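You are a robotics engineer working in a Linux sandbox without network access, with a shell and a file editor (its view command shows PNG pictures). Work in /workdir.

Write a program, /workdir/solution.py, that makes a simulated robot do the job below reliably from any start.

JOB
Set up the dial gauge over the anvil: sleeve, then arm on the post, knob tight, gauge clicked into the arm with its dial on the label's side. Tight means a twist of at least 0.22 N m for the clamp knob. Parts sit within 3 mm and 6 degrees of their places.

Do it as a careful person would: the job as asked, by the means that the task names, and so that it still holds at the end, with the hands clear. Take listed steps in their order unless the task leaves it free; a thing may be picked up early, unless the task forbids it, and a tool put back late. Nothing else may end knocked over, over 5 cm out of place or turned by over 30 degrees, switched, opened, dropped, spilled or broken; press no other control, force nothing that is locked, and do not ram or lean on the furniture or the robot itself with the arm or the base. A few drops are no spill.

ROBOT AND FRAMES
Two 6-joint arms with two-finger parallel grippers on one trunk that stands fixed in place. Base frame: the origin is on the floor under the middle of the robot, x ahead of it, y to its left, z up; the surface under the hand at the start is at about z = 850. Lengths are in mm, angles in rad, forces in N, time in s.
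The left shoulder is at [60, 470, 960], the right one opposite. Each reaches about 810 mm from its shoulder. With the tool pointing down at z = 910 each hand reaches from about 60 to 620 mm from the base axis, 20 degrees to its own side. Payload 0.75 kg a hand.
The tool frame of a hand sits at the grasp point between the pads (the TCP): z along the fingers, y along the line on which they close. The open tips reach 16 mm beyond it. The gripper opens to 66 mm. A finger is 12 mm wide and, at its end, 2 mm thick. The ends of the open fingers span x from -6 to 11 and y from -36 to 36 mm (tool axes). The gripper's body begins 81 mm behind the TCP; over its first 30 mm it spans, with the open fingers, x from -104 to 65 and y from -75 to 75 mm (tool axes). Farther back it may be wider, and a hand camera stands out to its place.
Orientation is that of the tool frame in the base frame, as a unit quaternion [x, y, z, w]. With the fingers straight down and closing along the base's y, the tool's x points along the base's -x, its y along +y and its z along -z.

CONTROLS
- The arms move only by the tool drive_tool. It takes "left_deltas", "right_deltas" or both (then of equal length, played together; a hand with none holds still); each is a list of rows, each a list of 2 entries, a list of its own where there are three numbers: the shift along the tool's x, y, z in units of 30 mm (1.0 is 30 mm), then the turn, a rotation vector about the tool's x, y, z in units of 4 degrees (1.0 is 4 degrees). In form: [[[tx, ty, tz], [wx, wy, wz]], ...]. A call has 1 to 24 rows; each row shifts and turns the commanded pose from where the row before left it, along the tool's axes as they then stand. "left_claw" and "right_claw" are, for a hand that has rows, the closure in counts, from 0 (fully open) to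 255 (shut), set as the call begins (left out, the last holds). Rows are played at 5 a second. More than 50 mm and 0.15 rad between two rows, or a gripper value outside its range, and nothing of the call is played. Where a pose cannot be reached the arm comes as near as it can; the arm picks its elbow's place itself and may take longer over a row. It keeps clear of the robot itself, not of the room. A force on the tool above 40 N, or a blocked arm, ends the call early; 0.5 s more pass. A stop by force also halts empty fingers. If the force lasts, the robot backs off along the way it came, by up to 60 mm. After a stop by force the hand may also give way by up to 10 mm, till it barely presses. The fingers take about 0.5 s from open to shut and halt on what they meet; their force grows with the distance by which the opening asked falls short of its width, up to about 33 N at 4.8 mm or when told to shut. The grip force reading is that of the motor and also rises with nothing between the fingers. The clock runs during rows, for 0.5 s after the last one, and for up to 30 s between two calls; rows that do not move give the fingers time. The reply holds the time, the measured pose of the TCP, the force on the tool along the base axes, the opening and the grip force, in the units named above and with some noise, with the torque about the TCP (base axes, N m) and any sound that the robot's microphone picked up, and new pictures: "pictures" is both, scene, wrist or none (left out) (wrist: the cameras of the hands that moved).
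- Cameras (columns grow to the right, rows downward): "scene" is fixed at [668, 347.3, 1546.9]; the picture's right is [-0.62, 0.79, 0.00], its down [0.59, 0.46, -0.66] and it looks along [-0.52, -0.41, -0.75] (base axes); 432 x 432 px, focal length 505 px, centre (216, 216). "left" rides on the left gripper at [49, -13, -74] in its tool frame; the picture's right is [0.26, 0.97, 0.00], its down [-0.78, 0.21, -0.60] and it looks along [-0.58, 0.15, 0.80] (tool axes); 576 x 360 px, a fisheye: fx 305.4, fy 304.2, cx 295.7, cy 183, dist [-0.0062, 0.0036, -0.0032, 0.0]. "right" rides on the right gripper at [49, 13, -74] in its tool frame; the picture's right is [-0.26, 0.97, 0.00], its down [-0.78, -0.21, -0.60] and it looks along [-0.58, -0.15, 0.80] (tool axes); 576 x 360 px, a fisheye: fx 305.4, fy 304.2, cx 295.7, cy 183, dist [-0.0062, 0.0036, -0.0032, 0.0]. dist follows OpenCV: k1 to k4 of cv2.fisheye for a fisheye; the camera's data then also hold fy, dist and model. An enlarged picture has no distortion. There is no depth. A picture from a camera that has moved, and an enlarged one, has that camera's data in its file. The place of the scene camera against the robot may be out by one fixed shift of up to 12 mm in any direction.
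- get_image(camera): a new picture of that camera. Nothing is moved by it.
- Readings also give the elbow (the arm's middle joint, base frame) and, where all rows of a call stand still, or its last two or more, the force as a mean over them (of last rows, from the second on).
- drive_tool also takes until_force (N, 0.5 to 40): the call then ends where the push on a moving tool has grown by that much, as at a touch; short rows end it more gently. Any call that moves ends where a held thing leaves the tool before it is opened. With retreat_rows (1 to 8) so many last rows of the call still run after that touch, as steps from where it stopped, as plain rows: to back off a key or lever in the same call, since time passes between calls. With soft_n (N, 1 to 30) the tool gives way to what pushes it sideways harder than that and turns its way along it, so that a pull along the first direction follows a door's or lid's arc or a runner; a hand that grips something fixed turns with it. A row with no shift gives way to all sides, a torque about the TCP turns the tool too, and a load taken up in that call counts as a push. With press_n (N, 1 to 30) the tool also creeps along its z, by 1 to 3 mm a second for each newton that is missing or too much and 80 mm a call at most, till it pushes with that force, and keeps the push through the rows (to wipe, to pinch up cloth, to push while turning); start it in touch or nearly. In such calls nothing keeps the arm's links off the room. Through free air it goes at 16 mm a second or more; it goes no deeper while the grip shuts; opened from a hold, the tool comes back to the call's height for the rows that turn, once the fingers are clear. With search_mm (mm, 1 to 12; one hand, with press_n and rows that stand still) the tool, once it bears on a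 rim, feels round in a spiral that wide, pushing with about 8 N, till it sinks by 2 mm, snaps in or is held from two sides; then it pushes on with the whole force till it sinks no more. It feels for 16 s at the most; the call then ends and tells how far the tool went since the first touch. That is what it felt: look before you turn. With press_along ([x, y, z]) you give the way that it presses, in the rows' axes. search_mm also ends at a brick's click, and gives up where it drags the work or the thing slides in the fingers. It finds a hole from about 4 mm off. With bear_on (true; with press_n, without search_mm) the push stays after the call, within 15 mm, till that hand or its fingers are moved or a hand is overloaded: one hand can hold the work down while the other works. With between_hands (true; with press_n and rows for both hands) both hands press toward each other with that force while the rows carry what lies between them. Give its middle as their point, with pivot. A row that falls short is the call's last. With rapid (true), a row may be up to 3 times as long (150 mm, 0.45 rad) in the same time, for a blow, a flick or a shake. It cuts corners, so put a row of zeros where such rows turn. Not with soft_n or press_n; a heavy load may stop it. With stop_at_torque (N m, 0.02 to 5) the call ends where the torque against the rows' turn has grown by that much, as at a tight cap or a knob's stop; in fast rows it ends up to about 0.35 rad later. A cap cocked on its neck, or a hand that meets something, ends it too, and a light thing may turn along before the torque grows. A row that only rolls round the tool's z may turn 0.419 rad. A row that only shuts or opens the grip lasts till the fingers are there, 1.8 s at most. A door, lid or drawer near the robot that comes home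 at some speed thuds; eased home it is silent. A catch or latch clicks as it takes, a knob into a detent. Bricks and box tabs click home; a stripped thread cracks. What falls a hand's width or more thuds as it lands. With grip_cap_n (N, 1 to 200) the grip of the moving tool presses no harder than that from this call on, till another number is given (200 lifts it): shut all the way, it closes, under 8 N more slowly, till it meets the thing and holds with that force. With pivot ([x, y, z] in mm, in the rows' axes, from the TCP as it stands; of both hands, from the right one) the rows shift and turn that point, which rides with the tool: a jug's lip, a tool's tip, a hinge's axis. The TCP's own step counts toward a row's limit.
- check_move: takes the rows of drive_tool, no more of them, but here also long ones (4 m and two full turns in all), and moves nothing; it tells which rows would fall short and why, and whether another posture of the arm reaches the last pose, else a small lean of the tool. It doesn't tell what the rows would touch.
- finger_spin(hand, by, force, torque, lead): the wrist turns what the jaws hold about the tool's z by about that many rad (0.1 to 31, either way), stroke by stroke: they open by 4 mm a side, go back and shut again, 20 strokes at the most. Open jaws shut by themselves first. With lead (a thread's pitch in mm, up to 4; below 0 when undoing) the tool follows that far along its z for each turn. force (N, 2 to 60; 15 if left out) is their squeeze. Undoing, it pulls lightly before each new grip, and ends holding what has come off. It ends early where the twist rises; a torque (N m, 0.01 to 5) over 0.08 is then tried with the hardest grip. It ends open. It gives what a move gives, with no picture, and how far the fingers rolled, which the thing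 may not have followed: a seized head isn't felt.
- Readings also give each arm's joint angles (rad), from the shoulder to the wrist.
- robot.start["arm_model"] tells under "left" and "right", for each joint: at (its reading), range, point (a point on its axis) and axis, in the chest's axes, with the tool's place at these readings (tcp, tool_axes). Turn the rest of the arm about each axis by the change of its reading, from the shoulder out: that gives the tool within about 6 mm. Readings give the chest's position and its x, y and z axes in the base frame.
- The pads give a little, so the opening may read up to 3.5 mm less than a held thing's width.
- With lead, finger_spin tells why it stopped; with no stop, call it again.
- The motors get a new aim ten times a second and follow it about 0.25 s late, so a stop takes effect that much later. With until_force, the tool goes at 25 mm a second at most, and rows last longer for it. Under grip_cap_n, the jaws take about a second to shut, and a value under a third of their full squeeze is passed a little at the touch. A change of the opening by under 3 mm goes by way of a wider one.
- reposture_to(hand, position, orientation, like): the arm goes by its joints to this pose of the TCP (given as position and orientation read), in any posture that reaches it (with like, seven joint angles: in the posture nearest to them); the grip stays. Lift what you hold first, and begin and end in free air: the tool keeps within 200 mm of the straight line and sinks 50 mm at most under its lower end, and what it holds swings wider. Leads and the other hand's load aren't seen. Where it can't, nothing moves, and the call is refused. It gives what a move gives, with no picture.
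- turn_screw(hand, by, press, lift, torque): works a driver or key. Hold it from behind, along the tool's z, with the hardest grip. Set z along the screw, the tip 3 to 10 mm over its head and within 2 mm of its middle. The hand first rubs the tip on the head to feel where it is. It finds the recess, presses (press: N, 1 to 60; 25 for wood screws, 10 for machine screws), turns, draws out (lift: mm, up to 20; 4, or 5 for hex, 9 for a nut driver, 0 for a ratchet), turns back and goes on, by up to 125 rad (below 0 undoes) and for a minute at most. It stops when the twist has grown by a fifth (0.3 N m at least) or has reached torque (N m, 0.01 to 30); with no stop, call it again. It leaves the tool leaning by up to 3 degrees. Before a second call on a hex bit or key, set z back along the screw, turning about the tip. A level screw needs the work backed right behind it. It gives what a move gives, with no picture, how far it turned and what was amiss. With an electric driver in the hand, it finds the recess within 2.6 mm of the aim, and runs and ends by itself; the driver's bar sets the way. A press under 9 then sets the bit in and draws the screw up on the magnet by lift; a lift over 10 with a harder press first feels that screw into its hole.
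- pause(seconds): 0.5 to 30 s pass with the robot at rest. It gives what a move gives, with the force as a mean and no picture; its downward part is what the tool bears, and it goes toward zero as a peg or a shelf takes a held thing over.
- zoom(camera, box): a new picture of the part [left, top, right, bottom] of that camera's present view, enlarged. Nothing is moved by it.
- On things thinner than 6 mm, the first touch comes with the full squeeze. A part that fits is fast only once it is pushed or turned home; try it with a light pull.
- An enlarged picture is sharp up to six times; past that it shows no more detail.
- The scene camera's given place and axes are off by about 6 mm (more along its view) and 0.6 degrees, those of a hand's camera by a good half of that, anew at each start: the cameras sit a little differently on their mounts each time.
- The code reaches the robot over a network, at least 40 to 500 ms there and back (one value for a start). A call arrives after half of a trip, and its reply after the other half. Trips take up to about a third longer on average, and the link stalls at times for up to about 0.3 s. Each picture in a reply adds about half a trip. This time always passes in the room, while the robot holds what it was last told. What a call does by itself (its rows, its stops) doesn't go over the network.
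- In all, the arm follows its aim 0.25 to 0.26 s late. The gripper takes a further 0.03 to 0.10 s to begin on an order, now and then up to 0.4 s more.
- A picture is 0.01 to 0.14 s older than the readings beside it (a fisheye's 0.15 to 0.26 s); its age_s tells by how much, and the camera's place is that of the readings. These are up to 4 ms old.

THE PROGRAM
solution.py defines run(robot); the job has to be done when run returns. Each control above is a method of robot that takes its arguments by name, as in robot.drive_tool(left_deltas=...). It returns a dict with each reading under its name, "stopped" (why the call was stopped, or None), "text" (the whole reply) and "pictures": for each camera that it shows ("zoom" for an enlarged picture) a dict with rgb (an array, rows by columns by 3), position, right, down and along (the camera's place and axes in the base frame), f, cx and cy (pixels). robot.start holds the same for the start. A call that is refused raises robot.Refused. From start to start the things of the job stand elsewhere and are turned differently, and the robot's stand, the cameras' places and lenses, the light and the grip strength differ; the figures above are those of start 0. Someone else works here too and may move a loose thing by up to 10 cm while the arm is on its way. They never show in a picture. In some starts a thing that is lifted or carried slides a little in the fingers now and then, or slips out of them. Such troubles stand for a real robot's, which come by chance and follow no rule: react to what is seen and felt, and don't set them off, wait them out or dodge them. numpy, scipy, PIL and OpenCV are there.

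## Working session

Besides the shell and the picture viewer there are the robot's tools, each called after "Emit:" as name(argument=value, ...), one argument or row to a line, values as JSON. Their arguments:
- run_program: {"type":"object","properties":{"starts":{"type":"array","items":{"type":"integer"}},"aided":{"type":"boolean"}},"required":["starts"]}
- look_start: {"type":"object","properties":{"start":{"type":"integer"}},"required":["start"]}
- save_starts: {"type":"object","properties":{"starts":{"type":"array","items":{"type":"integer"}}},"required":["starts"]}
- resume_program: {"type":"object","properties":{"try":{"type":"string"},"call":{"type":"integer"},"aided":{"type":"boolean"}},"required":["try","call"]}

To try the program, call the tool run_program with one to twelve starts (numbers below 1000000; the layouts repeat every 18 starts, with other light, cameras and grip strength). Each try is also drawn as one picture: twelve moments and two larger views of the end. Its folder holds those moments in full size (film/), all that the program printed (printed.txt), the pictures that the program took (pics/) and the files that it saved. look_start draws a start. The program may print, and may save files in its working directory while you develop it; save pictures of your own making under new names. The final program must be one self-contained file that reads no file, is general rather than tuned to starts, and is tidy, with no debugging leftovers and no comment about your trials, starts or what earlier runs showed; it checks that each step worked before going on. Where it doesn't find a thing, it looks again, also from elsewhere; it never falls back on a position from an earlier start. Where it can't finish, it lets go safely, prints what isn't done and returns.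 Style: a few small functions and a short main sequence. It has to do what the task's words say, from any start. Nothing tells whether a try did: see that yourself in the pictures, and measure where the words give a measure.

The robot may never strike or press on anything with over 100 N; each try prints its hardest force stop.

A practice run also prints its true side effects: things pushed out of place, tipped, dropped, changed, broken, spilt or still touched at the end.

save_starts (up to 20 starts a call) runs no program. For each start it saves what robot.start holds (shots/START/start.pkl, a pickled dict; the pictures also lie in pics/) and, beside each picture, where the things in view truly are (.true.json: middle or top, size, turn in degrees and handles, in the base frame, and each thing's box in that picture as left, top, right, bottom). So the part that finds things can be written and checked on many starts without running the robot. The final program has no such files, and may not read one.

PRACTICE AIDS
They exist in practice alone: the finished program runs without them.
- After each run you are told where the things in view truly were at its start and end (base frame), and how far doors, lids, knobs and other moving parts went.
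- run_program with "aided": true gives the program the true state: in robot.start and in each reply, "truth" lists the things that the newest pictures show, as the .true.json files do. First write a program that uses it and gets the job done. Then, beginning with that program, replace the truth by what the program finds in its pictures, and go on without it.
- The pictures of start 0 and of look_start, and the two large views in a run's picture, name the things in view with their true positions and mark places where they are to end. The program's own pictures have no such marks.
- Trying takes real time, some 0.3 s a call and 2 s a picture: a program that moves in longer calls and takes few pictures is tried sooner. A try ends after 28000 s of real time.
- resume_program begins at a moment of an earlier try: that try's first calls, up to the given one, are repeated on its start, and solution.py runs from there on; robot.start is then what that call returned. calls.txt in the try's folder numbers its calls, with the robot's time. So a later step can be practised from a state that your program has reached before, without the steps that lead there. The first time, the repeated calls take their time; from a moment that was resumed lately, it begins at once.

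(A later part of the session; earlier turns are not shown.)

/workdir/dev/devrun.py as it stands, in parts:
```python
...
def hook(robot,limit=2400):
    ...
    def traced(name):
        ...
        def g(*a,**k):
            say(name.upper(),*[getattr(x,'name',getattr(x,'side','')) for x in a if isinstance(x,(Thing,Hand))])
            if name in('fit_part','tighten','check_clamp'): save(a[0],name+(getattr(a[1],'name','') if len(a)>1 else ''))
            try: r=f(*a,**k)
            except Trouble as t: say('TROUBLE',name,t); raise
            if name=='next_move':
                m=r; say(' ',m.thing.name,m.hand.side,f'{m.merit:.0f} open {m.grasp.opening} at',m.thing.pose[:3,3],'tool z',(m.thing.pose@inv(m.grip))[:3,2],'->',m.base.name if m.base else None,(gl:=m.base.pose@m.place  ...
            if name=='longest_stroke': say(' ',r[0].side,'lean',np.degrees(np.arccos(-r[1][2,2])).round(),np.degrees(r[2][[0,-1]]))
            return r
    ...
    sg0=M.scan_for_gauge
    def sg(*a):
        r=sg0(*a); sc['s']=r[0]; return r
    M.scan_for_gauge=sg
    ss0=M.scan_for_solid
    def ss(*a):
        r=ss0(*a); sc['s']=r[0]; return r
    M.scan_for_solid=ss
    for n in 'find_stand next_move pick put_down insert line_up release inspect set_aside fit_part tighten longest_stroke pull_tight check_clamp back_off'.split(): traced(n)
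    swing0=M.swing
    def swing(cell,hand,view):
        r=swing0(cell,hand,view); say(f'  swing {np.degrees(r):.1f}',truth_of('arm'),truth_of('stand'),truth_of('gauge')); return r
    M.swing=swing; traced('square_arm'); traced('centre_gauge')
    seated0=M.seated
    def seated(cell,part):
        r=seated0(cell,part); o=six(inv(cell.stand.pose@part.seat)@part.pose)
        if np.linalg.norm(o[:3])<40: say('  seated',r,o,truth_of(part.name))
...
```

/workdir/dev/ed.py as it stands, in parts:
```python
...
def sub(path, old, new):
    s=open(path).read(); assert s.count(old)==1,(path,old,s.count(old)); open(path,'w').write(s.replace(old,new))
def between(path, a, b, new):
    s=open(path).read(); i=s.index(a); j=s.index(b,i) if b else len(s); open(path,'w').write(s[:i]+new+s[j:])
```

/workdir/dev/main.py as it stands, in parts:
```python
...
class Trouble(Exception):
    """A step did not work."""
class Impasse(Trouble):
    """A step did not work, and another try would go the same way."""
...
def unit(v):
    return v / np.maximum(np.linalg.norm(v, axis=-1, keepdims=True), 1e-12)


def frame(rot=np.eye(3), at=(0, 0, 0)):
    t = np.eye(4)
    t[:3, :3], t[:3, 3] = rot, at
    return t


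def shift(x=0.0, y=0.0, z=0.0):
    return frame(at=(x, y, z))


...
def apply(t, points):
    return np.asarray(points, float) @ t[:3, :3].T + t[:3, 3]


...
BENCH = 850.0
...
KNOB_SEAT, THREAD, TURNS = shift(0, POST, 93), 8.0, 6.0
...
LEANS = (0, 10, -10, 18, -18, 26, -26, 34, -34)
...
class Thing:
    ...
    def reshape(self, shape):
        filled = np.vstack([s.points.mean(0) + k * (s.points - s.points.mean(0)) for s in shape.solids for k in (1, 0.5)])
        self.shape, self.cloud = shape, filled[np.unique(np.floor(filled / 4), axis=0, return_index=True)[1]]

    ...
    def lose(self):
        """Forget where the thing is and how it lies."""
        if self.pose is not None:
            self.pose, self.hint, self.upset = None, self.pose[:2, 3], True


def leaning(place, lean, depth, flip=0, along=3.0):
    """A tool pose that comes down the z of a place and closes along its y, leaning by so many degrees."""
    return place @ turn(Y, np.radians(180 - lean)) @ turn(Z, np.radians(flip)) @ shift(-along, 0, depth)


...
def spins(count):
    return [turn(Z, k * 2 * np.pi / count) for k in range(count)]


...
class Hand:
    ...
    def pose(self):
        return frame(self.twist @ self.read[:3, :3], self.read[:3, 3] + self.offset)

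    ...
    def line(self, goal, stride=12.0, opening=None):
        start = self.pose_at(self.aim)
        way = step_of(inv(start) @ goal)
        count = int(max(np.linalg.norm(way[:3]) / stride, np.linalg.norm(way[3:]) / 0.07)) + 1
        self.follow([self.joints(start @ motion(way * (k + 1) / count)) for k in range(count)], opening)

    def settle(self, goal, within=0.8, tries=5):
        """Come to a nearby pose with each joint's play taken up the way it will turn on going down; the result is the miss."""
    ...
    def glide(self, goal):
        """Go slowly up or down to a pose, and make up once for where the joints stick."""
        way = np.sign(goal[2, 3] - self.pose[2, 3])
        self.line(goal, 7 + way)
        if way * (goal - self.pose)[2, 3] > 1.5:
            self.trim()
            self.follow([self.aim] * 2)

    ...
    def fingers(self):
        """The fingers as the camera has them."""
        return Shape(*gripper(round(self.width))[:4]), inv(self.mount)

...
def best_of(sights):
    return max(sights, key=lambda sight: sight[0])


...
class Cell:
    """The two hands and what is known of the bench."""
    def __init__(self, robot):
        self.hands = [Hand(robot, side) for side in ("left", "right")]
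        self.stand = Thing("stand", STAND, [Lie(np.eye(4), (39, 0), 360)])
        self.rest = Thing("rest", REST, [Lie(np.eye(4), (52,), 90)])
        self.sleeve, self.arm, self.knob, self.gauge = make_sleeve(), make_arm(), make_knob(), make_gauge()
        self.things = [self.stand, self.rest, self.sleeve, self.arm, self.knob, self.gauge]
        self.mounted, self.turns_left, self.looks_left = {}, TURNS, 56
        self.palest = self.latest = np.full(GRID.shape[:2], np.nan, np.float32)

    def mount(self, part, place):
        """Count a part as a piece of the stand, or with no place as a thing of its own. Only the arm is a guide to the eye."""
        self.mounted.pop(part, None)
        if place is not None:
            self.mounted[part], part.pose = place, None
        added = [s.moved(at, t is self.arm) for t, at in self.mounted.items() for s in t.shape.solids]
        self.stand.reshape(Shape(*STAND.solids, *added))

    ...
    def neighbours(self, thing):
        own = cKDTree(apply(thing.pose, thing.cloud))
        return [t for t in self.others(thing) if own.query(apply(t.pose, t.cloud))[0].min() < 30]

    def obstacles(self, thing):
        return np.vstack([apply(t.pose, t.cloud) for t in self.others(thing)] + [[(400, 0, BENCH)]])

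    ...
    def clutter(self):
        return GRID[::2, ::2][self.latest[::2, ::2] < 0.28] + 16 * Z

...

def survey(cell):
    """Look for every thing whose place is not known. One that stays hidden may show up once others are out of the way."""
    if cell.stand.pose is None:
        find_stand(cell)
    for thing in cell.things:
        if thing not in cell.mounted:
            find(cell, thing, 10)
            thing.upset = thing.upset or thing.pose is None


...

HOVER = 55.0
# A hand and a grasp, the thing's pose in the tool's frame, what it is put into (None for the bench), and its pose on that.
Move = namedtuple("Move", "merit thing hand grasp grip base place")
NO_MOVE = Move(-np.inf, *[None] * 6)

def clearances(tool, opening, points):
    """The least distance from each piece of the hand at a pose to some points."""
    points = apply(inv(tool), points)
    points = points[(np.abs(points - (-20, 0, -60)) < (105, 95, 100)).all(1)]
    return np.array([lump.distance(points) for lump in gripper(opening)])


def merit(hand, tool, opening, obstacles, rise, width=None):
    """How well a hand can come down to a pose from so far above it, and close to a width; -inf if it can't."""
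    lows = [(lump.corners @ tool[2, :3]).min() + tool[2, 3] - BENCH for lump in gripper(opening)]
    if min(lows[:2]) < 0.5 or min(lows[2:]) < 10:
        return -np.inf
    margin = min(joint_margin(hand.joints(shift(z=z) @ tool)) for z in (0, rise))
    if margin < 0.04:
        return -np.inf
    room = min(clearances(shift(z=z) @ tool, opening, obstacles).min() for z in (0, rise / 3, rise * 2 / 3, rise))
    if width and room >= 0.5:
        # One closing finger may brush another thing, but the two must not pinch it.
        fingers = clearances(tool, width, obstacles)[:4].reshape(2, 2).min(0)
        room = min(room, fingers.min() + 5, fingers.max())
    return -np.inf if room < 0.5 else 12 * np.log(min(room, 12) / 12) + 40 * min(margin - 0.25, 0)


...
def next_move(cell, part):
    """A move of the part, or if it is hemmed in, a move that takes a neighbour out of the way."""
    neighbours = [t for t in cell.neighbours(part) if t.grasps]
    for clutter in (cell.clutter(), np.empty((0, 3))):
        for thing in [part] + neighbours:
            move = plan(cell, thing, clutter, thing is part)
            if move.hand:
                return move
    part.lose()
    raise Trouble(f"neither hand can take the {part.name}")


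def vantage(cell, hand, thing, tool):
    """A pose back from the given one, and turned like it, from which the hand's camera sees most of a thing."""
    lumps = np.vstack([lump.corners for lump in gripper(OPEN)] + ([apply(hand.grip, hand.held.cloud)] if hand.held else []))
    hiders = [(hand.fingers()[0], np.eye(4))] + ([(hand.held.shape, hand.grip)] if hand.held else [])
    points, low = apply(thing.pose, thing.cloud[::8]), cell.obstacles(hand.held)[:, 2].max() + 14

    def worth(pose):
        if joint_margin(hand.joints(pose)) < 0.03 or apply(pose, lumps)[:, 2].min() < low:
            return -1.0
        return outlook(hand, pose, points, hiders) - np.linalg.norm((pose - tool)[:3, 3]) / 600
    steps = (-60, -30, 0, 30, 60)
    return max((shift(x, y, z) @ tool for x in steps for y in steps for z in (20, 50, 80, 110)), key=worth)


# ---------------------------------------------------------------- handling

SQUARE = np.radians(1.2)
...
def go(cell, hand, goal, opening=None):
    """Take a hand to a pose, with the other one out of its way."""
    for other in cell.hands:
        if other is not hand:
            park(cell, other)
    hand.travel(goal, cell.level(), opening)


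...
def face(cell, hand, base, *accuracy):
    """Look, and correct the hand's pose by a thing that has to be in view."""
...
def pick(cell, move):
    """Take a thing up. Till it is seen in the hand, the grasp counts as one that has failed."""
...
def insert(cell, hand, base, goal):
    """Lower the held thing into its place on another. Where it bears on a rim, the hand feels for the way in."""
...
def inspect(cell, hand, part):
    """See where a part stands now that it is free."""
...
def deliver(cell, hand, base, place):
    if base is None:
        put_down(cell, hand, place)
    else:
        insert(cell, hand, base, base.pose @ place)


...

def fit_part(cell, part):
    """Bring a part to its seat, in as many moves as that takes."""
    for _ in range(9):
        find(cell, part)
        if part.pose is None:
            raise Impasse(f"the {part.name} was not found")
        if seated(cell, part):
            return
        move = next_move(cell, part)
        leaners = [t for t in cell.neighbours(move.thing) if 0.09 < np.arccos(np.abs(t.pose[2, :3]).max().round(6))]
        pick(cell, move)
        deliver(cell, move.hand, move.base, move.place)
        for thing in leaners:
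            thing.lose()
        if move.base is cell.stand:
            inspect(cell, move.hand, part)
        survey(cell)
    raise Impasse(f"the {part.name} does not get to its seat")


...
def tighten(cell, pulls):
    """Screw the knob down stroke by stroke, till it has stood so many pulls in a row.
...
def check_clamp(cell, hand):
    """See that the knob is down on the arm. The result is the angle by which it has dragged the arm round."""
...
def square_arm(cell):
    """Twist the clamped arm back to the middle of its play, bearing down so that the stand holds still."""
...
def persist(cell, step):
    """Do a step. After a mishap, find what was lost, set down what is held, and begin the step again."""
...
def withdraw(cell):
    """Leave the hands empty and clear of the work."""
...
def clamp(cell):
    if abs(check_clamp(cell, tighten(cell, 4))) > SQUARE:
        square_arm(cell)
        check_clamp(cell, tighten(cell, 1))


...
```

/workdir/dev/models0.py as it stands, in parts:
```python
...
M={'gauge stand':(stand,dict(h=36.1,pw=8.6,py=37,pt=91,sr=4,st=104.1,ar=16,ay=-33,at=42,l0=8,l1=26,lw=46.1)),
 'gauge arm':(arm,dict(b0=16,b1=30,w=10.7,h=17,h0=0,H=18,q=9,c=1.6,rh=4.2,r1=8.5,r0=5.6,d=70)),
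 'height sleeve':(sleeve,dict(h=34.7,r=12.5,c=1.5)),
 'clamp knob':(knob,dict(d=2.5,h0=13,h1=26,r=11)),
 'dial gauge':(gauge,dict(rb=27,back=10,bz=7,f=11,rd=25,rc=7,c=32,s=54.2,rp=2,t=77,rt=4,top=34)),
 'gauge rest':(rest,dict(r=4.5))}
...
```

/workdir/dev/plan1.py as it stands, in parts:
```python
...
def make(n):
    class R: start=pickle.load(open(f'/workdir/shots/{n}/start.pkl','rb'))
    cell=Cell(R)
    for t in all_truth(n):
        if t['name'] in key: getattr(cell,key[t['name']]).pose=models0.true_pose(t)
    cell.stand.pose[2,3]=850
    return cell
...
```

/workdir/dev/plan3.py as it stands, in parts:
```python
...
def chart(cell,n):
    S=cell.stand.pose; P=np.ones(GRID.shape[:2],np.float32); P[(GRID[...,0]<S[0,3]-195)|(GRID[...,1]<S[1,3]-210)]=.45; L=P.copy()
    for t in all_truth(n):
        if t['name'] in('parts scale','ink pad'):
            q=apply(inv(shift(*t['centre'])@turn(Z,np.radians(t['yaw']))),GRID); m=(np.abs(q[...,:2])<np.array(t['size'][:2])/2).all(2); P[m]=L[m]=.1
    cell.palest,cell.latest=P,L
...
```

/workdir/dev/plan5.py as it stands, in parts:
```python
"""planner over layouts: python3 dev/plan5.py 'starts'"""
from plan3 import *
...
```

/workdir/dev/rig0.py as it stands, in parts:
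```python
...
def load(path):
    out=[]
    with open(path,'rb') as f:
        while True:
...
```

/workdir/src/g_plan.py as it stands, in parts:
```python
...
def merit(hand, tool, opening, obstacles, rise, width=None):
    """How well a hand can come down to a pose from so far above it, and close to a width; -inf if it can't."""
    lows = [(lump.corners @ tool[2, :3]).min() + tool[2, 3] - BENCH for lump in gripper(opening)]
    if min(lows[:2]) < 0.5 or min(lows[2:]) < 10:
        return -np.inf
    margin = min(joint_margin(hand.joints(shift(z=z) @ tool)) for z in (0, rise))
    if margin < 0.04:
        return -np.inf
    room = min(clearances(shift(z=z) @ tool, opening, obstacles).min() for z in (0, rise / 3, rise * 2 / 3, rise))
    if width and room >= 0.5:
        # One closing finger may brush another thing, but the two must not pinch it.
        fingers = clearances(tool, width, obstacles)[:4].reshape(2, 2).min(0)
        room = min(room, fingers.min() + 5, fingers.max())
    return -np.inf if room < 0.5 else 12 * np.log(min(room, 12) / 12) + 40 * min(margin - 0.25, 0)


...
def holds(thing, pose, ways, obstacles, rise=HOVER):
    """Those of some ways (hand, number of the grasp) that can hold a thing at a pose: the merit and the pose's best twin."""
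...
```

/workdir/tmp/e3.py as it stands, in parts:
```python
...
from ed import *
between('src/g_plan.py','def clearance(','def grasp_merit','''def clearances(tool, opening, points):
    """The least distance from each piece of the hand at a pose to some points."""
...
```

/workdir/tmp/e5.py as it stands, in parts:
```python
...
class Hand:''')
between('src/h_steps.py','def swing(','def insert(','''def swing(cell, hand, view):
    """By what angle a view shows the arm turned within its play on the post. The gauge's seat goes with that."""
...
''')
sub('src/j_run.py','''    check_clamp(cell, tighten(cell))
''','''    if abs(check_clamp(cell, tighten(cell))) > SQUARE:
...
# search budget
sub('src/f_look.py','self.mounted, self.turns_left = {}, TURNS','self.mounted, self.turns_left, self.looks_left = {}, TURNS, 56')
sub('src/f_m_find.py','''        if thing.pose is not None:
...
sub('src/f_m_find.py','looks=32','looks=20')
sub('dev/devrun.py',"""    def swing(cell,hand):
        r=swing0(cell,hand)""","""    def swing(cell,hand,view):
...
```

```bash
cd /workdir; cat dev/plan3.py; cat dev/dry.py; ls runs/037_start78/ runs/037_start78/film; grep -n "NEXT_MOVE" -A1 runs/037_start78/out.txt | head -40; python3 - <<'E'
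import json,glob
for n in (6,8,12):
    d={}
    for f in glob.glob(f'/workdir/shots/{n}/pics/*.true.json'):
        j=json.load(open(f)); j=j if isinstance(j,list) else j.get('things',j.get('truth'))
        for t in j: d[t['name']]=t
    print(n)
    for t in d.values(): print('  ',t['name'],t.get('centre'),t.get('size'),t.get('yaw'),t.get('tilt'))
E
```

```text
from plan1 import *
def chart(cell,n):
    S=cell.stand.pose; P=np.ones(GRID.shape[:2],np.float32); P[(GRID[...,0]<S[0,3]-195)|(GRID[...,1]<S[1,3]-210)]=.45; L=P.copy()
    for t in all_truth(n):
        if t['name'] in('parts scale','ink pad'):
            q=apply(inv(shift(*t['centre'])@turn(Z,np.radians(t['yaw']))),GRID); m=(np.abs(q[...,:2])<np.array(t['size'][:2])/2).all(2); P[m]=L[m]=.1
    cell.palest,cell.latest=P,L
def one(n):
    cell=make(n); S=cell.stand.pose; chart(cell,n); out=[]
    if n==14: cell.gauge.pose=cell.gauge.pose@shift(z=-43)@turn(Y,np.pi)
    for t in cell.things[2:]:
        s=t.name+':'; t0=time.time()
        for leg in range(5):
            try: m=next_move(cell,t)
            except Trouble: s+=' NONE'; break
            tool=m.thing.pose@inv(m.grip); room=clearance(tool,m.grasp.opening,np.vstack([cell.obstacles(m.thing),cell.clutter()]))
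            s+=f" {m.thing.name if m.thing is not t else ''}{m.hand.side[0]}{m.merit:.0f}(o{m.grasp.opening:.0f} room {min(room,99):.0f} lean {np.degrees(np.arccos(-tool[2,2])):.0f}/{np.degrees(np.arccos(-(m.goal@inv(m.grip))[2,2])):.0f})>"+(m.base.name if m.base else f'{m.goal[0,3]:.0f},{m.goal[1,3]:.0f}')
            if m.base is cell.stand: break
            m.thing.pose=m.goal
        cell.mount(t,t.seat); out.append(s.replace('>stand','')+f' {time.time()-t0:.0f}s')
    return f'{n} '+' | '.join(out)
if __name__=='__main__':
    import multiprocessing as mp
    with mp.Pool(2) as p:
        for r in p.imap(one,eval(sys.argv[1])): print(r,flush=True)
"""dry run: ideal kinematic robot, sight stubbed. python3 dev/dry.py 'starts' [failrate]"""
import sys,os,time,pickle,random,io,contextlib,traceback; sys.path.insert(0,'/workdir/dev')
import main as M
from main import *
import plan1,plan3,devrun
class Fake:
    class Refused(Exception): pass
    def __init__(s,n):
        s.start=pickle.load(open(f'/workdir/shots/{n}/start.pkl','rb')); s.n=0; s.t=0; s.w={'left':66.,'right':66.}; s.turned=0
        s.P={k:frame(Rotation.from_quat(s.start[k+'_orientation']).as_matrix(),s.start[k+'_position']) for k in s.w}
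    def drive_tool(s,**k):
        s.n+=1; side='left' if 'left_deltas' in k else 'right'; rows=k[side+'_deltas']; h=next(x for x in CELL[0].hands if x.side==side); c=CELL[0]
        assert 1<=len(rows)<=24; s.t+=len(rows)*.2+.7; stopped=None; heard=None; before=s.P[side]
        if side+'_claw' in k:
            o=66*(1-k[side+'_claw']/255); s.w[side]=o if o>1 else (LAST[0].grasp.width-1 if c.knob not in c.mounted or LAST[0].thing is c.gauge else 32)
        for t,w in rows:
            t=np.array(t)*30; w=np.radians(w)*4
            if np.linalg.norm(t)>50 or np.linalg.norm(w)>.15: print('BIG ROW',np.linalg.norm(t),np.linalg.norm(w),[f.name for f in traceback.extract_stack()[-7:-2]],file=sys.stderr)
            if 'until_force' in k: stopped='touch'; break
            s.P[side]=rigid(s.P[side]@motion(np.r_[t,w]))
        if 'press_n' in k and h.held:
            dz=h.held.pose[2,3]-GOAL[0][2,3]; s.P[side]=shift(z=-dz)@s.P[side]
            if h.held is c.gauge and k['press_n']>10: heard='snap'
        if c.knob in c.mounted and s.w[side]<40 and not h.held: s.turned-=np.degrees(step_of(s.P[side]@inv(before))[5])
        tq=.1+np.clip((s.turned-6.05*360)*.04,0,.6)*(s.w[side]<40)
        r={side+'_position':s.P[side][:3,3],side+'_orientation':Rotation.from_matrix(s.P[side][:3,:3]).as_quat(),side+'_width':s.w[side],side+'_wrist_torque':tq*Z,'stopped':stopped}
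        if heard: r['heard']=heard
        return r
CELL=[None]; LAST=[None]; GOAL=[None]; FAIL=float(sys.argv[2]) if len(sys.argv)>2 else 0
def one(n):
    random.seed(n+(int(sys.argv[3]) if len(sys.argv)>3 else 0)); R=Fake(n); true=plan1.make(n); plan3.chart(true,n)
    if n==14: true.gauge.pose=true.gauge.pose@shift(z=-43)@turn(Y,np.pi)
    last={t.name:t.pose for t in true.things}
    init=Cell.__init__; saved={k:getattr(M,k) for k in('pick','deliver','scan')}; lose=Thing.lose
    def init2(s,robot): init(s,robot); CELL[0]=s; s.palest,s.latest=true.palest,true.latest
    def pick(cell,m): LAST[0]=m; return saved['pick'](cell,m)
    def deliver(cell,hand,base,place): GOAL[0]=base.pose@place if base else place; return saved['deliver'](cell,hand,base,place)
    def lose2(t):
        if t.pose is not None: last[t.name]=t.pose
        lose(t)
    class V:
        def __init__(s,h): s.pose=h.pose@h.mount
    Cell.__init__=init2; M.pick=pick; M.deliver=deliver; Thing.lose=lose2; M.scan=lambda cell,hand,view,thing: last[thing.name]
    Hand.picture=lambda h:V(h); Hand.calibrate=lambda h,v:setattr(h,"calibrated",1); Cell.chart=lambda *a:None; M.check_spindle=lambda *a:None; M.swing=lambda c,h,v,s=M.swing:s(c,h,v)-.04*(random.random()<.6)
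    def sight(c,hand,view,thing,*a):
        assert thing.pose is not None,thing.name
        return (0. if random.random()<FAIL else .9),thing.pose
    Cell.sight=sight
    out=io.StringIO(); t0=time.time()
    try:
        with contextlib.redirect_stdout(out): M.run(R)
    except Exception: out.write(traceback.format_exc())
    finally:
        Cell.__init__=init; Thing.lose=lose
        for k,v in saved.items(): setattr(M,k,v)
    return f'{n}: {R.n} calls {R.t:.0f}s cpu {time.time()-t0:.0f} turned {R.turned/360:.2f} '+out.getvalue().replace('Done: ','').replace('\n',' ' if 'Traceback' not in out.getvalue() else '\n')
if __name__=='__main__':
    import multiprocessing as mp
    with mp.Pool(2) as p:
        for r in p.imap(one,eval(sys.argv[1])): print(r,flush=True)
runs/037_start78/:
calls.txt
ck_check_clamp.pkl
ck_fit_partarm.pkl
ck_fit_partgauge.pkl
ck_fit_partknob.pkl
ck_fit_partsleeve.pkl
ck_tighten.pkl
film
film.png
log.pkl
out.txt
ov
pics
printed.txt
solution.py

runs/037_start78/film:
00_0s.png
01_68s.png
02_98s.png
03_147s.png
04_226s.png
05_284s.png
06_397s.png
07_496s.png
08_679s.png
09_938s.png
10_1055s.png
11_1192s.png
30:[18] NEXT_MOVE sleeve
31-[18]   sleeve left -6 open 50 at [303.9  -0.9 850.0] tool z [ 0.0  0.0 -1.0] -> stand [453.2 158.1 890.0] [ 0.0  0.0 -1.0] cpu 44
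--
88:[54] NEXT_MOVE arm
89-[54]   arm left -17 open 48 at [368.9 267.8 850.0] tool z [-0.0 -0.0 -1.0] -> stand [453.2 158.1 925.0] [ 0.0 -0.0 -1.0] cpu 50
--
141:[86] NEXT_MOVE knob
142-[86]   knob left -2 open 49 at [311.4 -56.8 850.0] tool z [-0.0 -0.2 -1.0] -> stand [453.2 158.1 951.0] [ 0.1  0.1 -1.0] cpu 58
--
628:[455] NEXT_MOVE gauge
629-[455] TROUBLE next_move neither hand can take the gauge
--
645:[465] NEXT_MOVE gauge
646-[465]   gauge right -57 open 66.0 at [507.0  -5.0 860.0] tool z [ 0.5  0.1 -0.9] -> None [310.0 -40.0 860.0] [ 0.4 -0.2 -0.9] cpu 133
--
663:[473] NEXT_MOVE gauge
664-[473]   gauge right -56 open 66.0 at [508.0  -5.5 860.0] tool z [ 0.3  0.1 -0.9] -> None [310.0 -40.0 860.0] [-0.1  0.3 -0.9] cpu 139
--
720:[512] NEXT_MOVE gauge
721-[512] TROUBLE next_move neither hand can take the gauge
--
729:[515] NEXT_MOVE gauge
730-[515] TROUBLE next_move neither hand can take the gauge
--
738:[518] NEXT_MOVE gauge
739-[518] TROUBLE next_move neither hand can take the gauge
--
773:[542] NEXT_MOVE gauge
774-[542] TROUBLE next_move neither hand can take the gauge
--
784:[547] NEXT_MOVE gauge
785-[547] TROUBLE next_move neither hand can take the gauge
--
793:[550] NEXT_MOVE gauge
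794-[550] TROUBLE next_move neither hand can take the gauge
6
   height sleeve [302.0, 0.0, 867.0] [34.0, 34.0, 35.0] 97.0 0
   gauge arm [365.0, 232.0, 859.0] [99.0, 32.0, 18.0] -106.0 0
   clamp knob [308.0, -56.0, 863.0] [34.0, 34.0, 27.0] -112.0 0
   dial gauge [492.0, -29.0, 860.0] [56.0, 21.0, 111.0] -33.0 90
   gauge stand [455.0, 115.0, 902.0] [124.0, 84.0, 105.0] -90.0 0
   gauge rest [440.0, -20.0, 876.0] [64.0, 64.0, 52.0] -90.0 0
   parts scale tare button [564.0, 245.0, 869.0] None None None
   lot card [585.0, 135.0, 851.0] [127.0, 76.0, 2.0] -86.0 0
   ink pad [650.0, 0.0, 858.0] [110.0, 144.0, 16.0] -90.0 0
   parts scale [650.0, 300.0, 859.0] [170.0, 220.0, 18.0] -90.0 0
8
   height sleeve [314.0, 16.0, 867.0] [34.0, 34.0, 35.0] 78.0 0
   gauge arm [396.0, 79.0, 859.0] [99.0, 32.0, 18.0] 10.0 0
   clamp knob [341.0, -137.0, 863.0] [34.0, 34.0, 27.0] -159.0 0
   dial gauge [487.0, -197.0, 860.0] [56.0, 21.0, 111.0] -55.0 90
   gauge rest [440.0, -170.0, 876.0] [64.0, 64.0, 52.0] -90.0 0
   gauge stand [455.0, -35.0, 902.0] [124.0, 84.0, 105.0] -90.0 0
   parts scale tare button [564.0, 95.0, 869.0] None None None
   lot card [585.0, -15.0, 851.0] [127.0, 76.0, 2.0] -86.0 0
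   ink pad [650.0, -150.0, 858.0] [110.0, 144.0, 16.0] -90.0 0
   parts scale [650.0, 150.0, 859.0] [170.0, 220.0, 18.0] -90.0 0
   gap gauge [600.0, 298.0, 882.0] [50.0, 44.0, 5.0] -82.0 0
12
   height sleeve [280.0, 14.0, 867.0] [34.0, 34.0, 35.0] 97.0 0
   gauge arm [413.0, 104.0, 859.0] [99.0, 32.0, 18.0] -55.0 0
   clamp knob [286.0, -152.0, 863.0] [34.0, 34.0, 27.0] -132.0 0
   dial gauge [441.0, -178.0, 860.0] [56.0, 21.0, 111.0] -24.0 90
   gauge rest [390.0, -170.0, 876.0] [64.0, 64.0, 52.0] -90.0 0
   gauge stand [405.0, -35.0, 902.0] [124.0, 84.0, 105.0] -90.0 0
   parts scale tare button [514.0, 95.0, 869.0] None None None
   lot card [535.0, -15.0, 851.0] [127.0, 76.0, 2.0] -86.0 0
   ink pad [600.0, -150.0, 858.0] [110.0, 144.0, 16.0] -90.0 0
   gap gauge [550.0, 298.0, 882.0] [50.0, 44.0, 5.0] -82.0 0
   parts scale [600.0, 150.0, 859.0] [170.0, 220.0, 18.0] -90.0 0
   granite surface plate [550.0, 330.0, 865.0] [150.0, 100.0, 30.0] -90.0 0
```

View /workdir/shots/6/pics/000_scene.png

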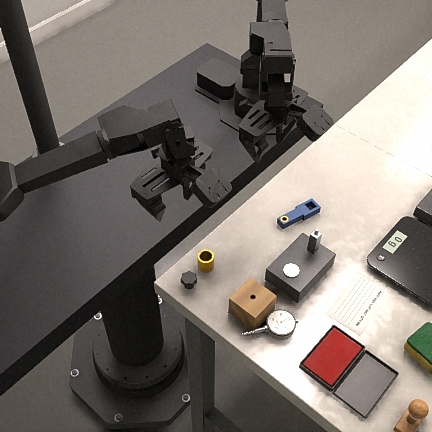

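```bash
cd /workdir; cp -r src src_037; python3 - <<'E'
import sys; sys.path.insert(0,'dev')
from ed import *
sub('src/g_plan.py',"room = min(room, fingers.min() + 5, fingers.max())","room = min(room, fingers.min() + 5, fingers.sum() - 6)")
sub('src/g_plan.py','''                return move
    part.lose()
    raise Trouble(f"neither hand can take the {part.name}")
''','''                return move
    return NO_MOVE


def pushes(cell, part):
    """The ways to push the rest off a part that lies beside it: the merit, the hand, and the tool's first and last pose."""
    rest = cell.rest
    if cell.rest_pushed or rest not in cell.neighbours(part) or part.pose[2, 3] > BENCH + 40:
        return
    side = max((rest.pose @ spin for spin in spins(4)), key=lambda side: side[:3, 0] @ (part.pose - side)[:3, 3])
    block, others, away = apply(rest.pose, rest.cloud), np.vstack([cell.obstacles(rest), cell.clutter()]), -side[:3, 0]
    if cKDTree(others).query(block + PUSH * away)[0].min() < 8:
        return
    for hand, x, lean, flip in product(cell.hands, range(44, 70, 5), LEANS, (0, 180)):
        first = leaning(side @ shift(x, 0, 45), lean, 0, flip)
        last = frame(at=(clearances(first, FORK, block).min() + PUSH) * away) @ first
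        worth = merit(hand, first, FORK, np.vstack([block, others]), HOVER) + merit(hand, last, FORK, others, HOVER) - x / 2
        if worth > -np.inf:
            yield worth, hand, first, last
''')
sub('src/g_plan.py','''HOVER = 55.0
''','''HOVER = 55.0
# How far the rest may be pushed, which leaves it well within its place, and the opening of the fingers that push it.
PUSH, FORK = 30.0, 24.0
''')
sub('src/h_steps.py','''def fit_part(cell, part):
''','''def make_room(cell, part):
    """Free a part that neither hand can take, by pushing the rest off it. That is done once at the most."""
    ways = list(pushes(cell, part))
    if not ways:
        part.lose()
        raise Trouble(f"neither hand can take the {part.name}")
    _, hand, first, last = best_of(ways)
    go(cell, hand, shift(z=HOVER) @ first, FORK)
    face(cell, hand, cell.rest)
    hand.settle(shift(z=HOVER) @ first, 1.5, 3)
    hand.glide(first)
    cell.rest_pushed = True
    cell.rest.lose()
    hand.line(last, 4)
    hand.line(first, 6)
    hand.glide(shift(z=HOVER) @ first)


def move_on(cell, part, move):
    """Make a move. What leaned on the moved thing has to be found anew."""
    leaners = [t for t in cell.neighbours(move.thing) if 0.09 < np.arccos(np.abs(t.pose[2, :3]).max().round(6))]
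    pick(cell, move)
    deliver(cell, move.hand, move.base, move.place)
    for thing in leaners:
        thing.lose()
    if move.base is cell.stand:
        inspect(cell, move.hand, part)


def fit_part(cell, part):
''')
between('src/h_steps.py','''        move = next_move(cell, part)
''','''        survey(cell)
    raise Impasse(f"the {part.name} does not get''','''        move = next_move(cell, part)
        if move.hand:
            move_on(cell, part, move)
        else:
            make_room(cell, part)
''')
sub('src/f_look.py',"self.mounted, self.turns_left, self.looks_left = {}, TURNS, 56","self.mounted, self.turns_left, self.looks_left, self.rest_pushed = {}, TURNS, 56, False")
sub('src/j_run.py','''    if abs(check_clamp(cell, tighten(cell, 4))) > SQUARE:
        square_arm(cell)
        check_clamp(cell, tighten(cell, 1))
''','''    dragged = check_clamp(cell, tighten(cell, 4))
    for _ in range(2):
        if abs(dragged) > SQUARE:
            square_arm(cell)
            dragged = check_clamp(cell, tighten(cell, 1))
''')
sub('dev/devrun.py',"if name=='next_move':","if name=='next_move' and r.hand:")
sub('dev/devrun.py',"find_stand next_move pick","find_stand make_room next_move pick")
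sub('dev/plan5.py','''            try: m=next_move(cell,t)
            except Trouble: s+=' NONE'; break
''','''            m=next_move(cell,t)
            if not m.hand:
                w=list(pushes(cell,t))
                if not w: s+=' NONE'; break
                w,h,a,b=best_of(w); s+=f' PUSH {h.side[0]}{w:.0f} at {a[:3,3].round()} z {a[:3,2].round(2)} x {a[:3,0].round(2)} to {b[:3,3].round()} gap {clearances(a,FORK,apply(cell.rest.pose,cell.rest.cloud)).min():.1f}'
                cell.rest.pose=frame(at=PUSH*unit((b-a)[:3,3]))@cell.rest.pose; cell.rest_pushed=True; continue
''')
E
sh build.sh; sed -n '/^def fit_part/,/^# ---/p' dev/main.py; cat dev/ed.py; export OMP_NUM_THREADS=1 OPENBLAS_NUM_THREADS=1; cd dev; time python3 plan5.py '[6,8,12,0,14,16]'
```

```text
def fit_part(cell, part):
    """Bring a part to its seat, in as many moves as that takes."""
    for _ in range(9):
        find(cell, part)
        if part.pose is None:
            raise Impasse(f"the {part.name} was not found")
        if seated(cell, part):
            return
        move = next_move(cell, part)
        if move.hand:
            move_on(cell, part, move)
        else:
            make_room(cell, part)
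        survey(cell)
    raise Impasse(f"the {part.name} does not get to its seat")


# ---------------------------------------------------------------- screwing down the knob
import os; os.chdir('/workdir')
def sub(path, old, new):
    s=open(path).read(); assert s.count(old)==1,(path,old,s.count(old)); open(path,'w').write(s.replace(old,new))
def between(path, a, b, new):
    s=open(path).read(); i=s.index(a); j=s.index(b,i) if b else len(s); open(path,'w').write(s[:i]+new+s[j:])
6 sleeve: l-3(room 14/14 0/0) 2s | arm: l-224(room 25/25 0/0)>310,0 l-224(room 27/27 0/0)>310,0 l-224(room 27/27 0/0)>310,0 l-224(room 27/27 0/0)>310,0 l-224(room 27/27 0/0)>310,0 26s | knob: l-2(room 30/34 10/10) 1s | gauge: PUSH r-40 at [501.0 -20.0 897.0] z [ 0.6  0.0 -0.8] x [-0.8  0.0 -0.6] to [466.0 -20.0 897.0] gap 5.6 r-34(room 5/5 20/20)>310,80 l-5(room 19/19 10/80) 7s
8 sleeve: r-9(room 23/31 26/26) 2s | arm: l-218(room 10/10 0/0)>310,-40 r-216(room 25/25 0/0)>310,-80 r-216(room 29/29 0/0)>310,-80 r-216(room 29/29 0/0)>310,-80 r-216(room 29/29 0/0)>310,-80 42s | knob: r-6(room 22/28 26/26) 1s | gauge: r-15(room 9/9 10/81) 2s
12 sleeve: r-7(room 37/42 18/18) 2s | arm: l-220(room 18/18 10/10)>285,-40 r-216(room 23/28 0/0)>310,-80 r-216(room 14/17 0/0)>310,-80 r-216(room 14/17 0/0)>310,-80 r-216(room 14/17 0/0)>310,-80 72s | knob: r-4(room 23/31 18/18) 1s | gauge: r-31(room 7/4 0/0)>260,-160 r-4(room 32/34 10/80) 9s
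0 sleeve: l-3(room 16/23 0/0) 2s | arm: r-232(room 13/14 0/0)>310,-120 r-224(room 18/25 0/0)>310,-120 r-224(room 18/25 0/0)>310,-120 r-224(room 18/25 0/0)>310,-120 r-224(room 18/25 0/0)>310,-120 15s | knob: l-2(room 13/13 10/10) 2s | gauge: r-37(room 15/17 19/60)>rest r-7(room 21/26 70/70) 11s
14 sleeve: r-7(room 13/14 18/18) 2s | arm: r-216(room 13/13 0/0)>310,-80 r-216(room 14/17 0/0)>310,-80 r-216(room 14/17 0/0)>310,-80 r-216(room 14/17 0/0)>310,-80 r-216(room 14/17 0/0)>310,-80 44s | knob: l-4(room 18/18 18/18) 1s | gauge: r-45(room 5/5 30/61)>rest r-7(room 26/26 70/70) 10s
16 sleeve: r-2(room 15/19 0/0) 2s | arm: l-219(room 99/99 0/0)>310,-40 l-221(room 10/12 0/0)>310,-40 l-221(room 10/12 0/0)>310,-40 l-221(room 10/12 0/0)>310,-40 l-221(room 10/12 0/0)>310,-40 74s | knob: r-2(room 43/44 10/10) 2s | gauge: r-23(room 11/13 62/62) 13s
real	3m32.224s
user	5m20.893s
sys	0m0.233s
```

```bash
cd /workdir; python3 - <<'E'
import sys; sys.path.insert(0,'dev')
from ed import *
sub('src/g_plan.py','''        fingers = clearances(tool, width, obstacles)[:4].reshape(2, 2).min(0)
        room = min(room, fingers.min() + 5, fingers.sum() - 6)
''','''        tips, roots = clearances(tool, width, obstacles)[:4].reshape(2, 2)
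        fingers = np.minimum(tips, roots)
        room = min(room, fingers.min() + 5, fingers.max(), roots.sum() - 8)
''')
E
sh build.sh; export OMP_NUM_THREADS=1 OPENBLAS_NUM_THREADS=1; cd dev; cat > t78.py <<'E'
from plan3 import *
import devrun
def one(a):
    cell=make(6); chart(cell,6); out=[]
    for t in cell.things[2:5]: cell.mount(t,t.seat)
    g=cell.gauge; g0=g.pose; ways=list(product(cell.hands,range(len(g.grasps))))
    for d in a:
        g.pose=shift(*d)@g0; obs=cell.obstacles(g); here=holds(g,g.pose,ways,obs)
        s=f'{g.pose[:3,3]} {len(here)}'
        for way in sorted(here,key=lambda w:-here[w][0])[:3]:
            tool=g.pose@g.grasps[way[1]].tool; s+=f'\n   {here[way][0]:.0f} open {clearances(tool,66,obs)[:4]} shut {clearances(tool,56,obs)[:4]} z {tool[:3,2].round(2)}'
        out.append(s)
    return '\n'.join(out)
if __name__=='__main__':
    import multiprocessing as mp
    with mp.Pool(2) as p:
        for r in p.imap(one,[[(0,0),(2,0),(1,-2)],[(4,0),(7,0),(10,0)]]): print(r,flush=True)
E
time python3 t78.py; time timeout 100 python3 plan5.py '[6,8]'
```

```text
[503.7 -11.0 860.0] 0
[505.7 -11.0 860.0] 0
[504.7 -13.0 860.0] 0
[507.7 -11.0 860.0] 0
[510.7 -11.0 860.0] 0
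[513.7 -11.0 860.0] 0
6 sleeve: l-6(room 14/14 0/0) 2s | arm: l-17(room 25/25 0/0) 0s | knob: l-2(room 30/34 10/10) 1s | gauge: PUSH r-40 at [501.0 -20.0 897.0] z [ 0.6  0.0 -0.8] x [-0.8  0.0 -0.6] to [466.0 -20.0 897.0] gap 5.6 r-34(room 5/5 20/20)>310,80 l-5(room 19/19 10/80) 7s
8 sleeve: r-11(room 23/31 26/26) 1s | arm: l-26(room 33/37 26/26) 10s | knob: r-6(room 22/28 26/26) 1s | gauge: r-15(room 9/9 10/81) 2s
real	0m1.499s
user	0m1.736s
sys	0m0.136s

real	0m14.738s
user	0m24.381s
sys	0m0.100s
```

```bash
cd /workdir; cat > solution.py <<'E'
import sys; sys.path.insert(0,'/workdir/dev')
import devrun, main as M
def run(robot):
    R=devrun.hook(robot,420)
    cell=M.Cell(R); move_on=M.move_on
    class Done(Exception): pass
    def once(cell,part,move):
        move_on(cell,part,move); raise Done
    M.move_on=once
    try: M.persist(cell,M.fit_gauge)
    except Done: pass
    M.withdraw(cell)
E
```

```text
(no output)
```

Emit:
run_program(
  starts=[6,24,42,78],
  aided=true,
)

```text
start 6: the program crashed; ended at 218 s after 38 calls; force stops 0; side effects: none; picture: runs/038_start6/film.png
truly, at the start (base frame, mm): height sleeve middle [302.0, 0.0, 867.0], turned 97.0 degrees; gauge arm middle [365.0, 232.0, 859.0], turned -106.0 degrees; clamp knob middle [308.0, -56.0, 863.0], turned -112.0 degrees; dial gauge middle [492.0, -29.0, 860.0], turned -33.0 degrees; gauge stand middle [455.0, 115.0, 902.0], turned -90.0 degrees; gauge rest middle [440.0, -20.0, 876.0], turned -90.0 degrees; parts scale tare button middle [564.0, 245.0, 869.0], slid to -0.0 (shut 0.0, open 2.0); lot card middle [585.0, 135.0, 851.0], turned -86.0 degrees; ink pad middle [650.0, 0.0, 858.0], turned -90.0 degrees; parts scale middle [650.0, 300.0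, 859.0], turned -90.0 degrees
truly, at the end (base frame, mm): height sleeve middle [302.0, 0.0, 867.0], turned 97.0 degrees; gauge arm middle [365.0, 232.0, 859.0], turned -106.0 degrees; clamp knob middle [308.0, -56.0, 863.0], turned -112.0 degrees; dial gauge middle [492.0, -29.0, 860.0], turned -33.0 degrees; gauge rest middle [440.0, -20.0, 876.0], turned -90.0 degrees; gauge stand middle [455.0, 115.0, 902.0], turned -90.0 degrees; ink pad middle [650.0, 0.0, 858.0], turned -90.0 degrees; lot card middle [585.0, 135.0, 851.0], turned -86.0 degrees; rubber stamp middle [780.0, -10.0, 889.0], turned -90.0 degrees; parts scale tare button middle [564.0, 245.0, 869.0], slid to -0.0 (shut 0.0, open 2.0); gauge block middle [570.0, 520.0, 884.0], turned -90.0 degrees; sponge middle [750.0, 130.0, 866.0]; granite surface plate middle [600.0, 480.0, 865.0], turned -90.0 degrees
truly, parts that move: parts scale tare button slides from 0 (shut) to 2 (open) mm: -0 at the start, -0 to -0 on the way, -0 at the end
Trying again: neither hand can take the gauge.
Trying again: neither hand can take the gauge.
Trying again: neither hand can take the gauge.
Trying again: neither hand can take the gauge.
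Trying again: neither hand can take the gauge.
Trying again: neither hand can take the gauge.
dev watchdog

start 24: the program crashed; ended at 228 s after 47 calls; force stops 0; side effects: none; picture: runs/038_start24/film.png
truly, at the start (base frame, mm): height sleeve middle [302.0, 0.0, 867.0], turned 97.0 degrees; gauge arm middle [365.0, 232.0, 859.0], turned -106.0 degrees; clamp knob middle [308.0, -56.0, 863.0], turned -112.0 degrees; dial gauge middle [492.0, -29.0, 860.0], turned -33.0 degrees; gauge stand middle [455.0, 115.0, 902.0], turned -90.0 degrees; gauge rest middle [440.0, -20.0, 876.0], turned -90.0 degrees; parts scale tare button middle [564.0, 245.0, 869.0], slid to -0.0 (shut 0.0, open 2.0); lot card middle [585.0, 135.0, 851.0], turned -86.0 degrees; parts scale middle [650.0, 300.0, 859.0], turned -90.0 degrees; ink pad middle [650.0, 0.0, 858.0], turned -90.0 degrees; gap gauge middle [600.0, 448.0, 882.0], turned -82.0 degrees
truly, at the end (base frame, mm): height sleeve middle [302.0, 0.0, 867.0], turned 97.0 degrees; gauge arm middle [365.0, 232.0, 859.0], turned -106.0 degrees; clamp knob middle [308.0, -56.0, 863.0], turned -112.0 degrees; dial gauge middle [492.0, -29.0, 860.0], turned -33.0 degrees; gauge rest middle [440.0, -20.0, 876.0], turned -90.0 degrees; gauge stand middle [455.0, 115.0, 902.0], turned -90.0 degrees; ink pad middle [650.0, 0.0, 858.0], turned -90.0 degrees; lot card middle [585.0, 135.0, 851.0], turned -86.0 degrees; parts scale tare button middle [564.0, 245.0, 869.0], slid to -0.0 (shut 0.0, open 2.0); rubber stamp middle [780.0, -10.0, 889.0], turned -90.0 degrees; sponge middle [750.0, 130.0, 866.0]; parts scale middle [650.0, 300.0, 859.0], turned -90.0 degrees; gauge block middle [570.0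, 520.0, 884.0], turned -90.0 degrees; gap gauge middle [600.0, 448.0, 882.0], turned -82.0 degrees; granite surface plate middle [600.0, 480.0, 865.0], turned -90.0 degrees
truly, parts that move: parts scale tare button slides from 0 (shut) to 2 (open) mm: -0 at the start, -0 to -0 on the way, -0 at the end
dev watchdog

start 42: the program crashed; ended at 223 s after 45 calls; force stops 0; side effects: none; picture: runs/038_start42/film.png
truly, at the start (base frame, mm): height sleeve middle [302.0, 0.0, 867.0], turned 97.0 degrees; gauge arm middle [365.0, 232.0, 859.0], turned -106.0 degrees; clamp knob middle [308.0, -56.0, 863.0], turned -112.0 degrees; dial gauge middle [492.0, -29.0, 860.0], turned -33.0 degrees; gauge rest middle [440.0, -20.0, 876.0], turned -90.0 degrees; gauge stand middle [455.0, 115.0, 902.0], turned -90.0 degrees; parts scale tare button middle [564.0, 245.0, 869.0], slid to -0.0 (shut 0.0, open 2.0); lot card middle [585.0, 135.0, 851.0], turned -86.0 degrees; parts scale middle [650.0, 300.0, 859.0], turned -90.0 degrees; gap gauge middle [600.0, 448.0, 882.0], turned -82.0 degrees; granite surface plate middle [600.0, 480.0, 865.0], turned -90.0 degrees; ink pad middle [650.0, 0.0, 858.0], turned -90.0 degrees
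truly, at the end (base frame, mm): height sleeve middle [302.0, 0.0, 867.0], turned 97.0 degrees; gauge arm middle [365.0, 232.0, 859.0], turned -106.0 degrees; clamp knob middle [308.0, -56.0, 863.0], turned -112.0 degrees; dial gauge middle [492.0, -29.0, 860.0], turned -33.0 degrees; gauge stand middle [455.0, 115.0, 902.0], turned -90.0 degrees; parts scale tare button middle [564.0, 245.0, 869.0], slid to -0.0 (shut 0.0, open 2.0); gap gauge middle [600.0, 448.0, 882.0], turned -82.0 degrees; granite surface plate middle [600.0, 480.0, 865.0], turned -90.0 degrees
truly, parts that move: parts scale tare button slides from 0 (shut) to 2 (open) mm: -0 at the start, -0 to -0 on the way, -0 at the end
dev watchdog

start 78: the program crashed; ended at 234 s after 73 calls; force stops 0; side effects: none; picture: runs/038_start78/film.png
truly, at the start (base frame, mm): height sleeve middle [302.0, 0.0, 867.0], turned 97.0 degrees; gauge arm middle [365.0, 232.0, 859.0], turned -106.0 degrees; clamp knob middle [308.0, -56.0, 863.0], turned -112.0 degrees; dial gauge middle [492.0, -29.0, 860.0], turned -33.0 degrees; gauge rest middle [440.0, -20.0, 876.0], turned -90.0 degrees; gauge stand middle [455.0, 115.0, 902.0], turned -90.0 degrees; parts scale tare button middle [564.0, 245.0, 869.0], slid to -0.0 (shut 0.0, open 2.0); lot card middle [585.0, 135.0, 851.0], turned -86.0 degrees; ink pad middle [650.0, 0.0, 858.0], turned -90.0 degrees; parts scale middle [650.0, 300.0, 859.0], turned -90.0 degrees
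truly, at the end (base frame, mm): height sleeve middle [302.0, 0.0, 867.0], turned 97.0 degrees; gauge arm middle [365.0, 232.0, 859.0], turned -106.0 degrees; clamp knob middle [308.0, -56.0, 863.0], turned -112.0 degrees; dial gauge middle [492.0, -29.0, 860.0], turned -33.0 degrees; gauge rest middle [440.0, -20.0, 876.0], turned -90.0 degrees; gauge stand middle [455.0, 115.0, 902.0], turned -90.0 degrees; ink pad middle [650.0, 0.0, 858.0], turned -90.0 degrees; lot card middle [585.0, 135.0, 851.0], turned -86.0 degrees; parts scale tare button middle [564.0, 245.0, 869.0], slid to -0.0 (shut 0.0, open 2.0); gap gauge middle [600.0, 448.0, 882.0], turned -82.0 degrees; granite surface plate middle [600.0, 480.0, 865.0], turned -90.0 degrees
truly, parts that move: parts scale tare button slides from 0 (shut) to 2 (open) mm: -0 at the start, -0 to -0 on the way, -0 at the end
Trying again: the rest is not where it was.
Trying again: the rest is not where it was.
Trying again: the rest is not where it was.
Trying again: the rest is not where it was.
Trying again: the rest is not where it was.
dev watchdog
```

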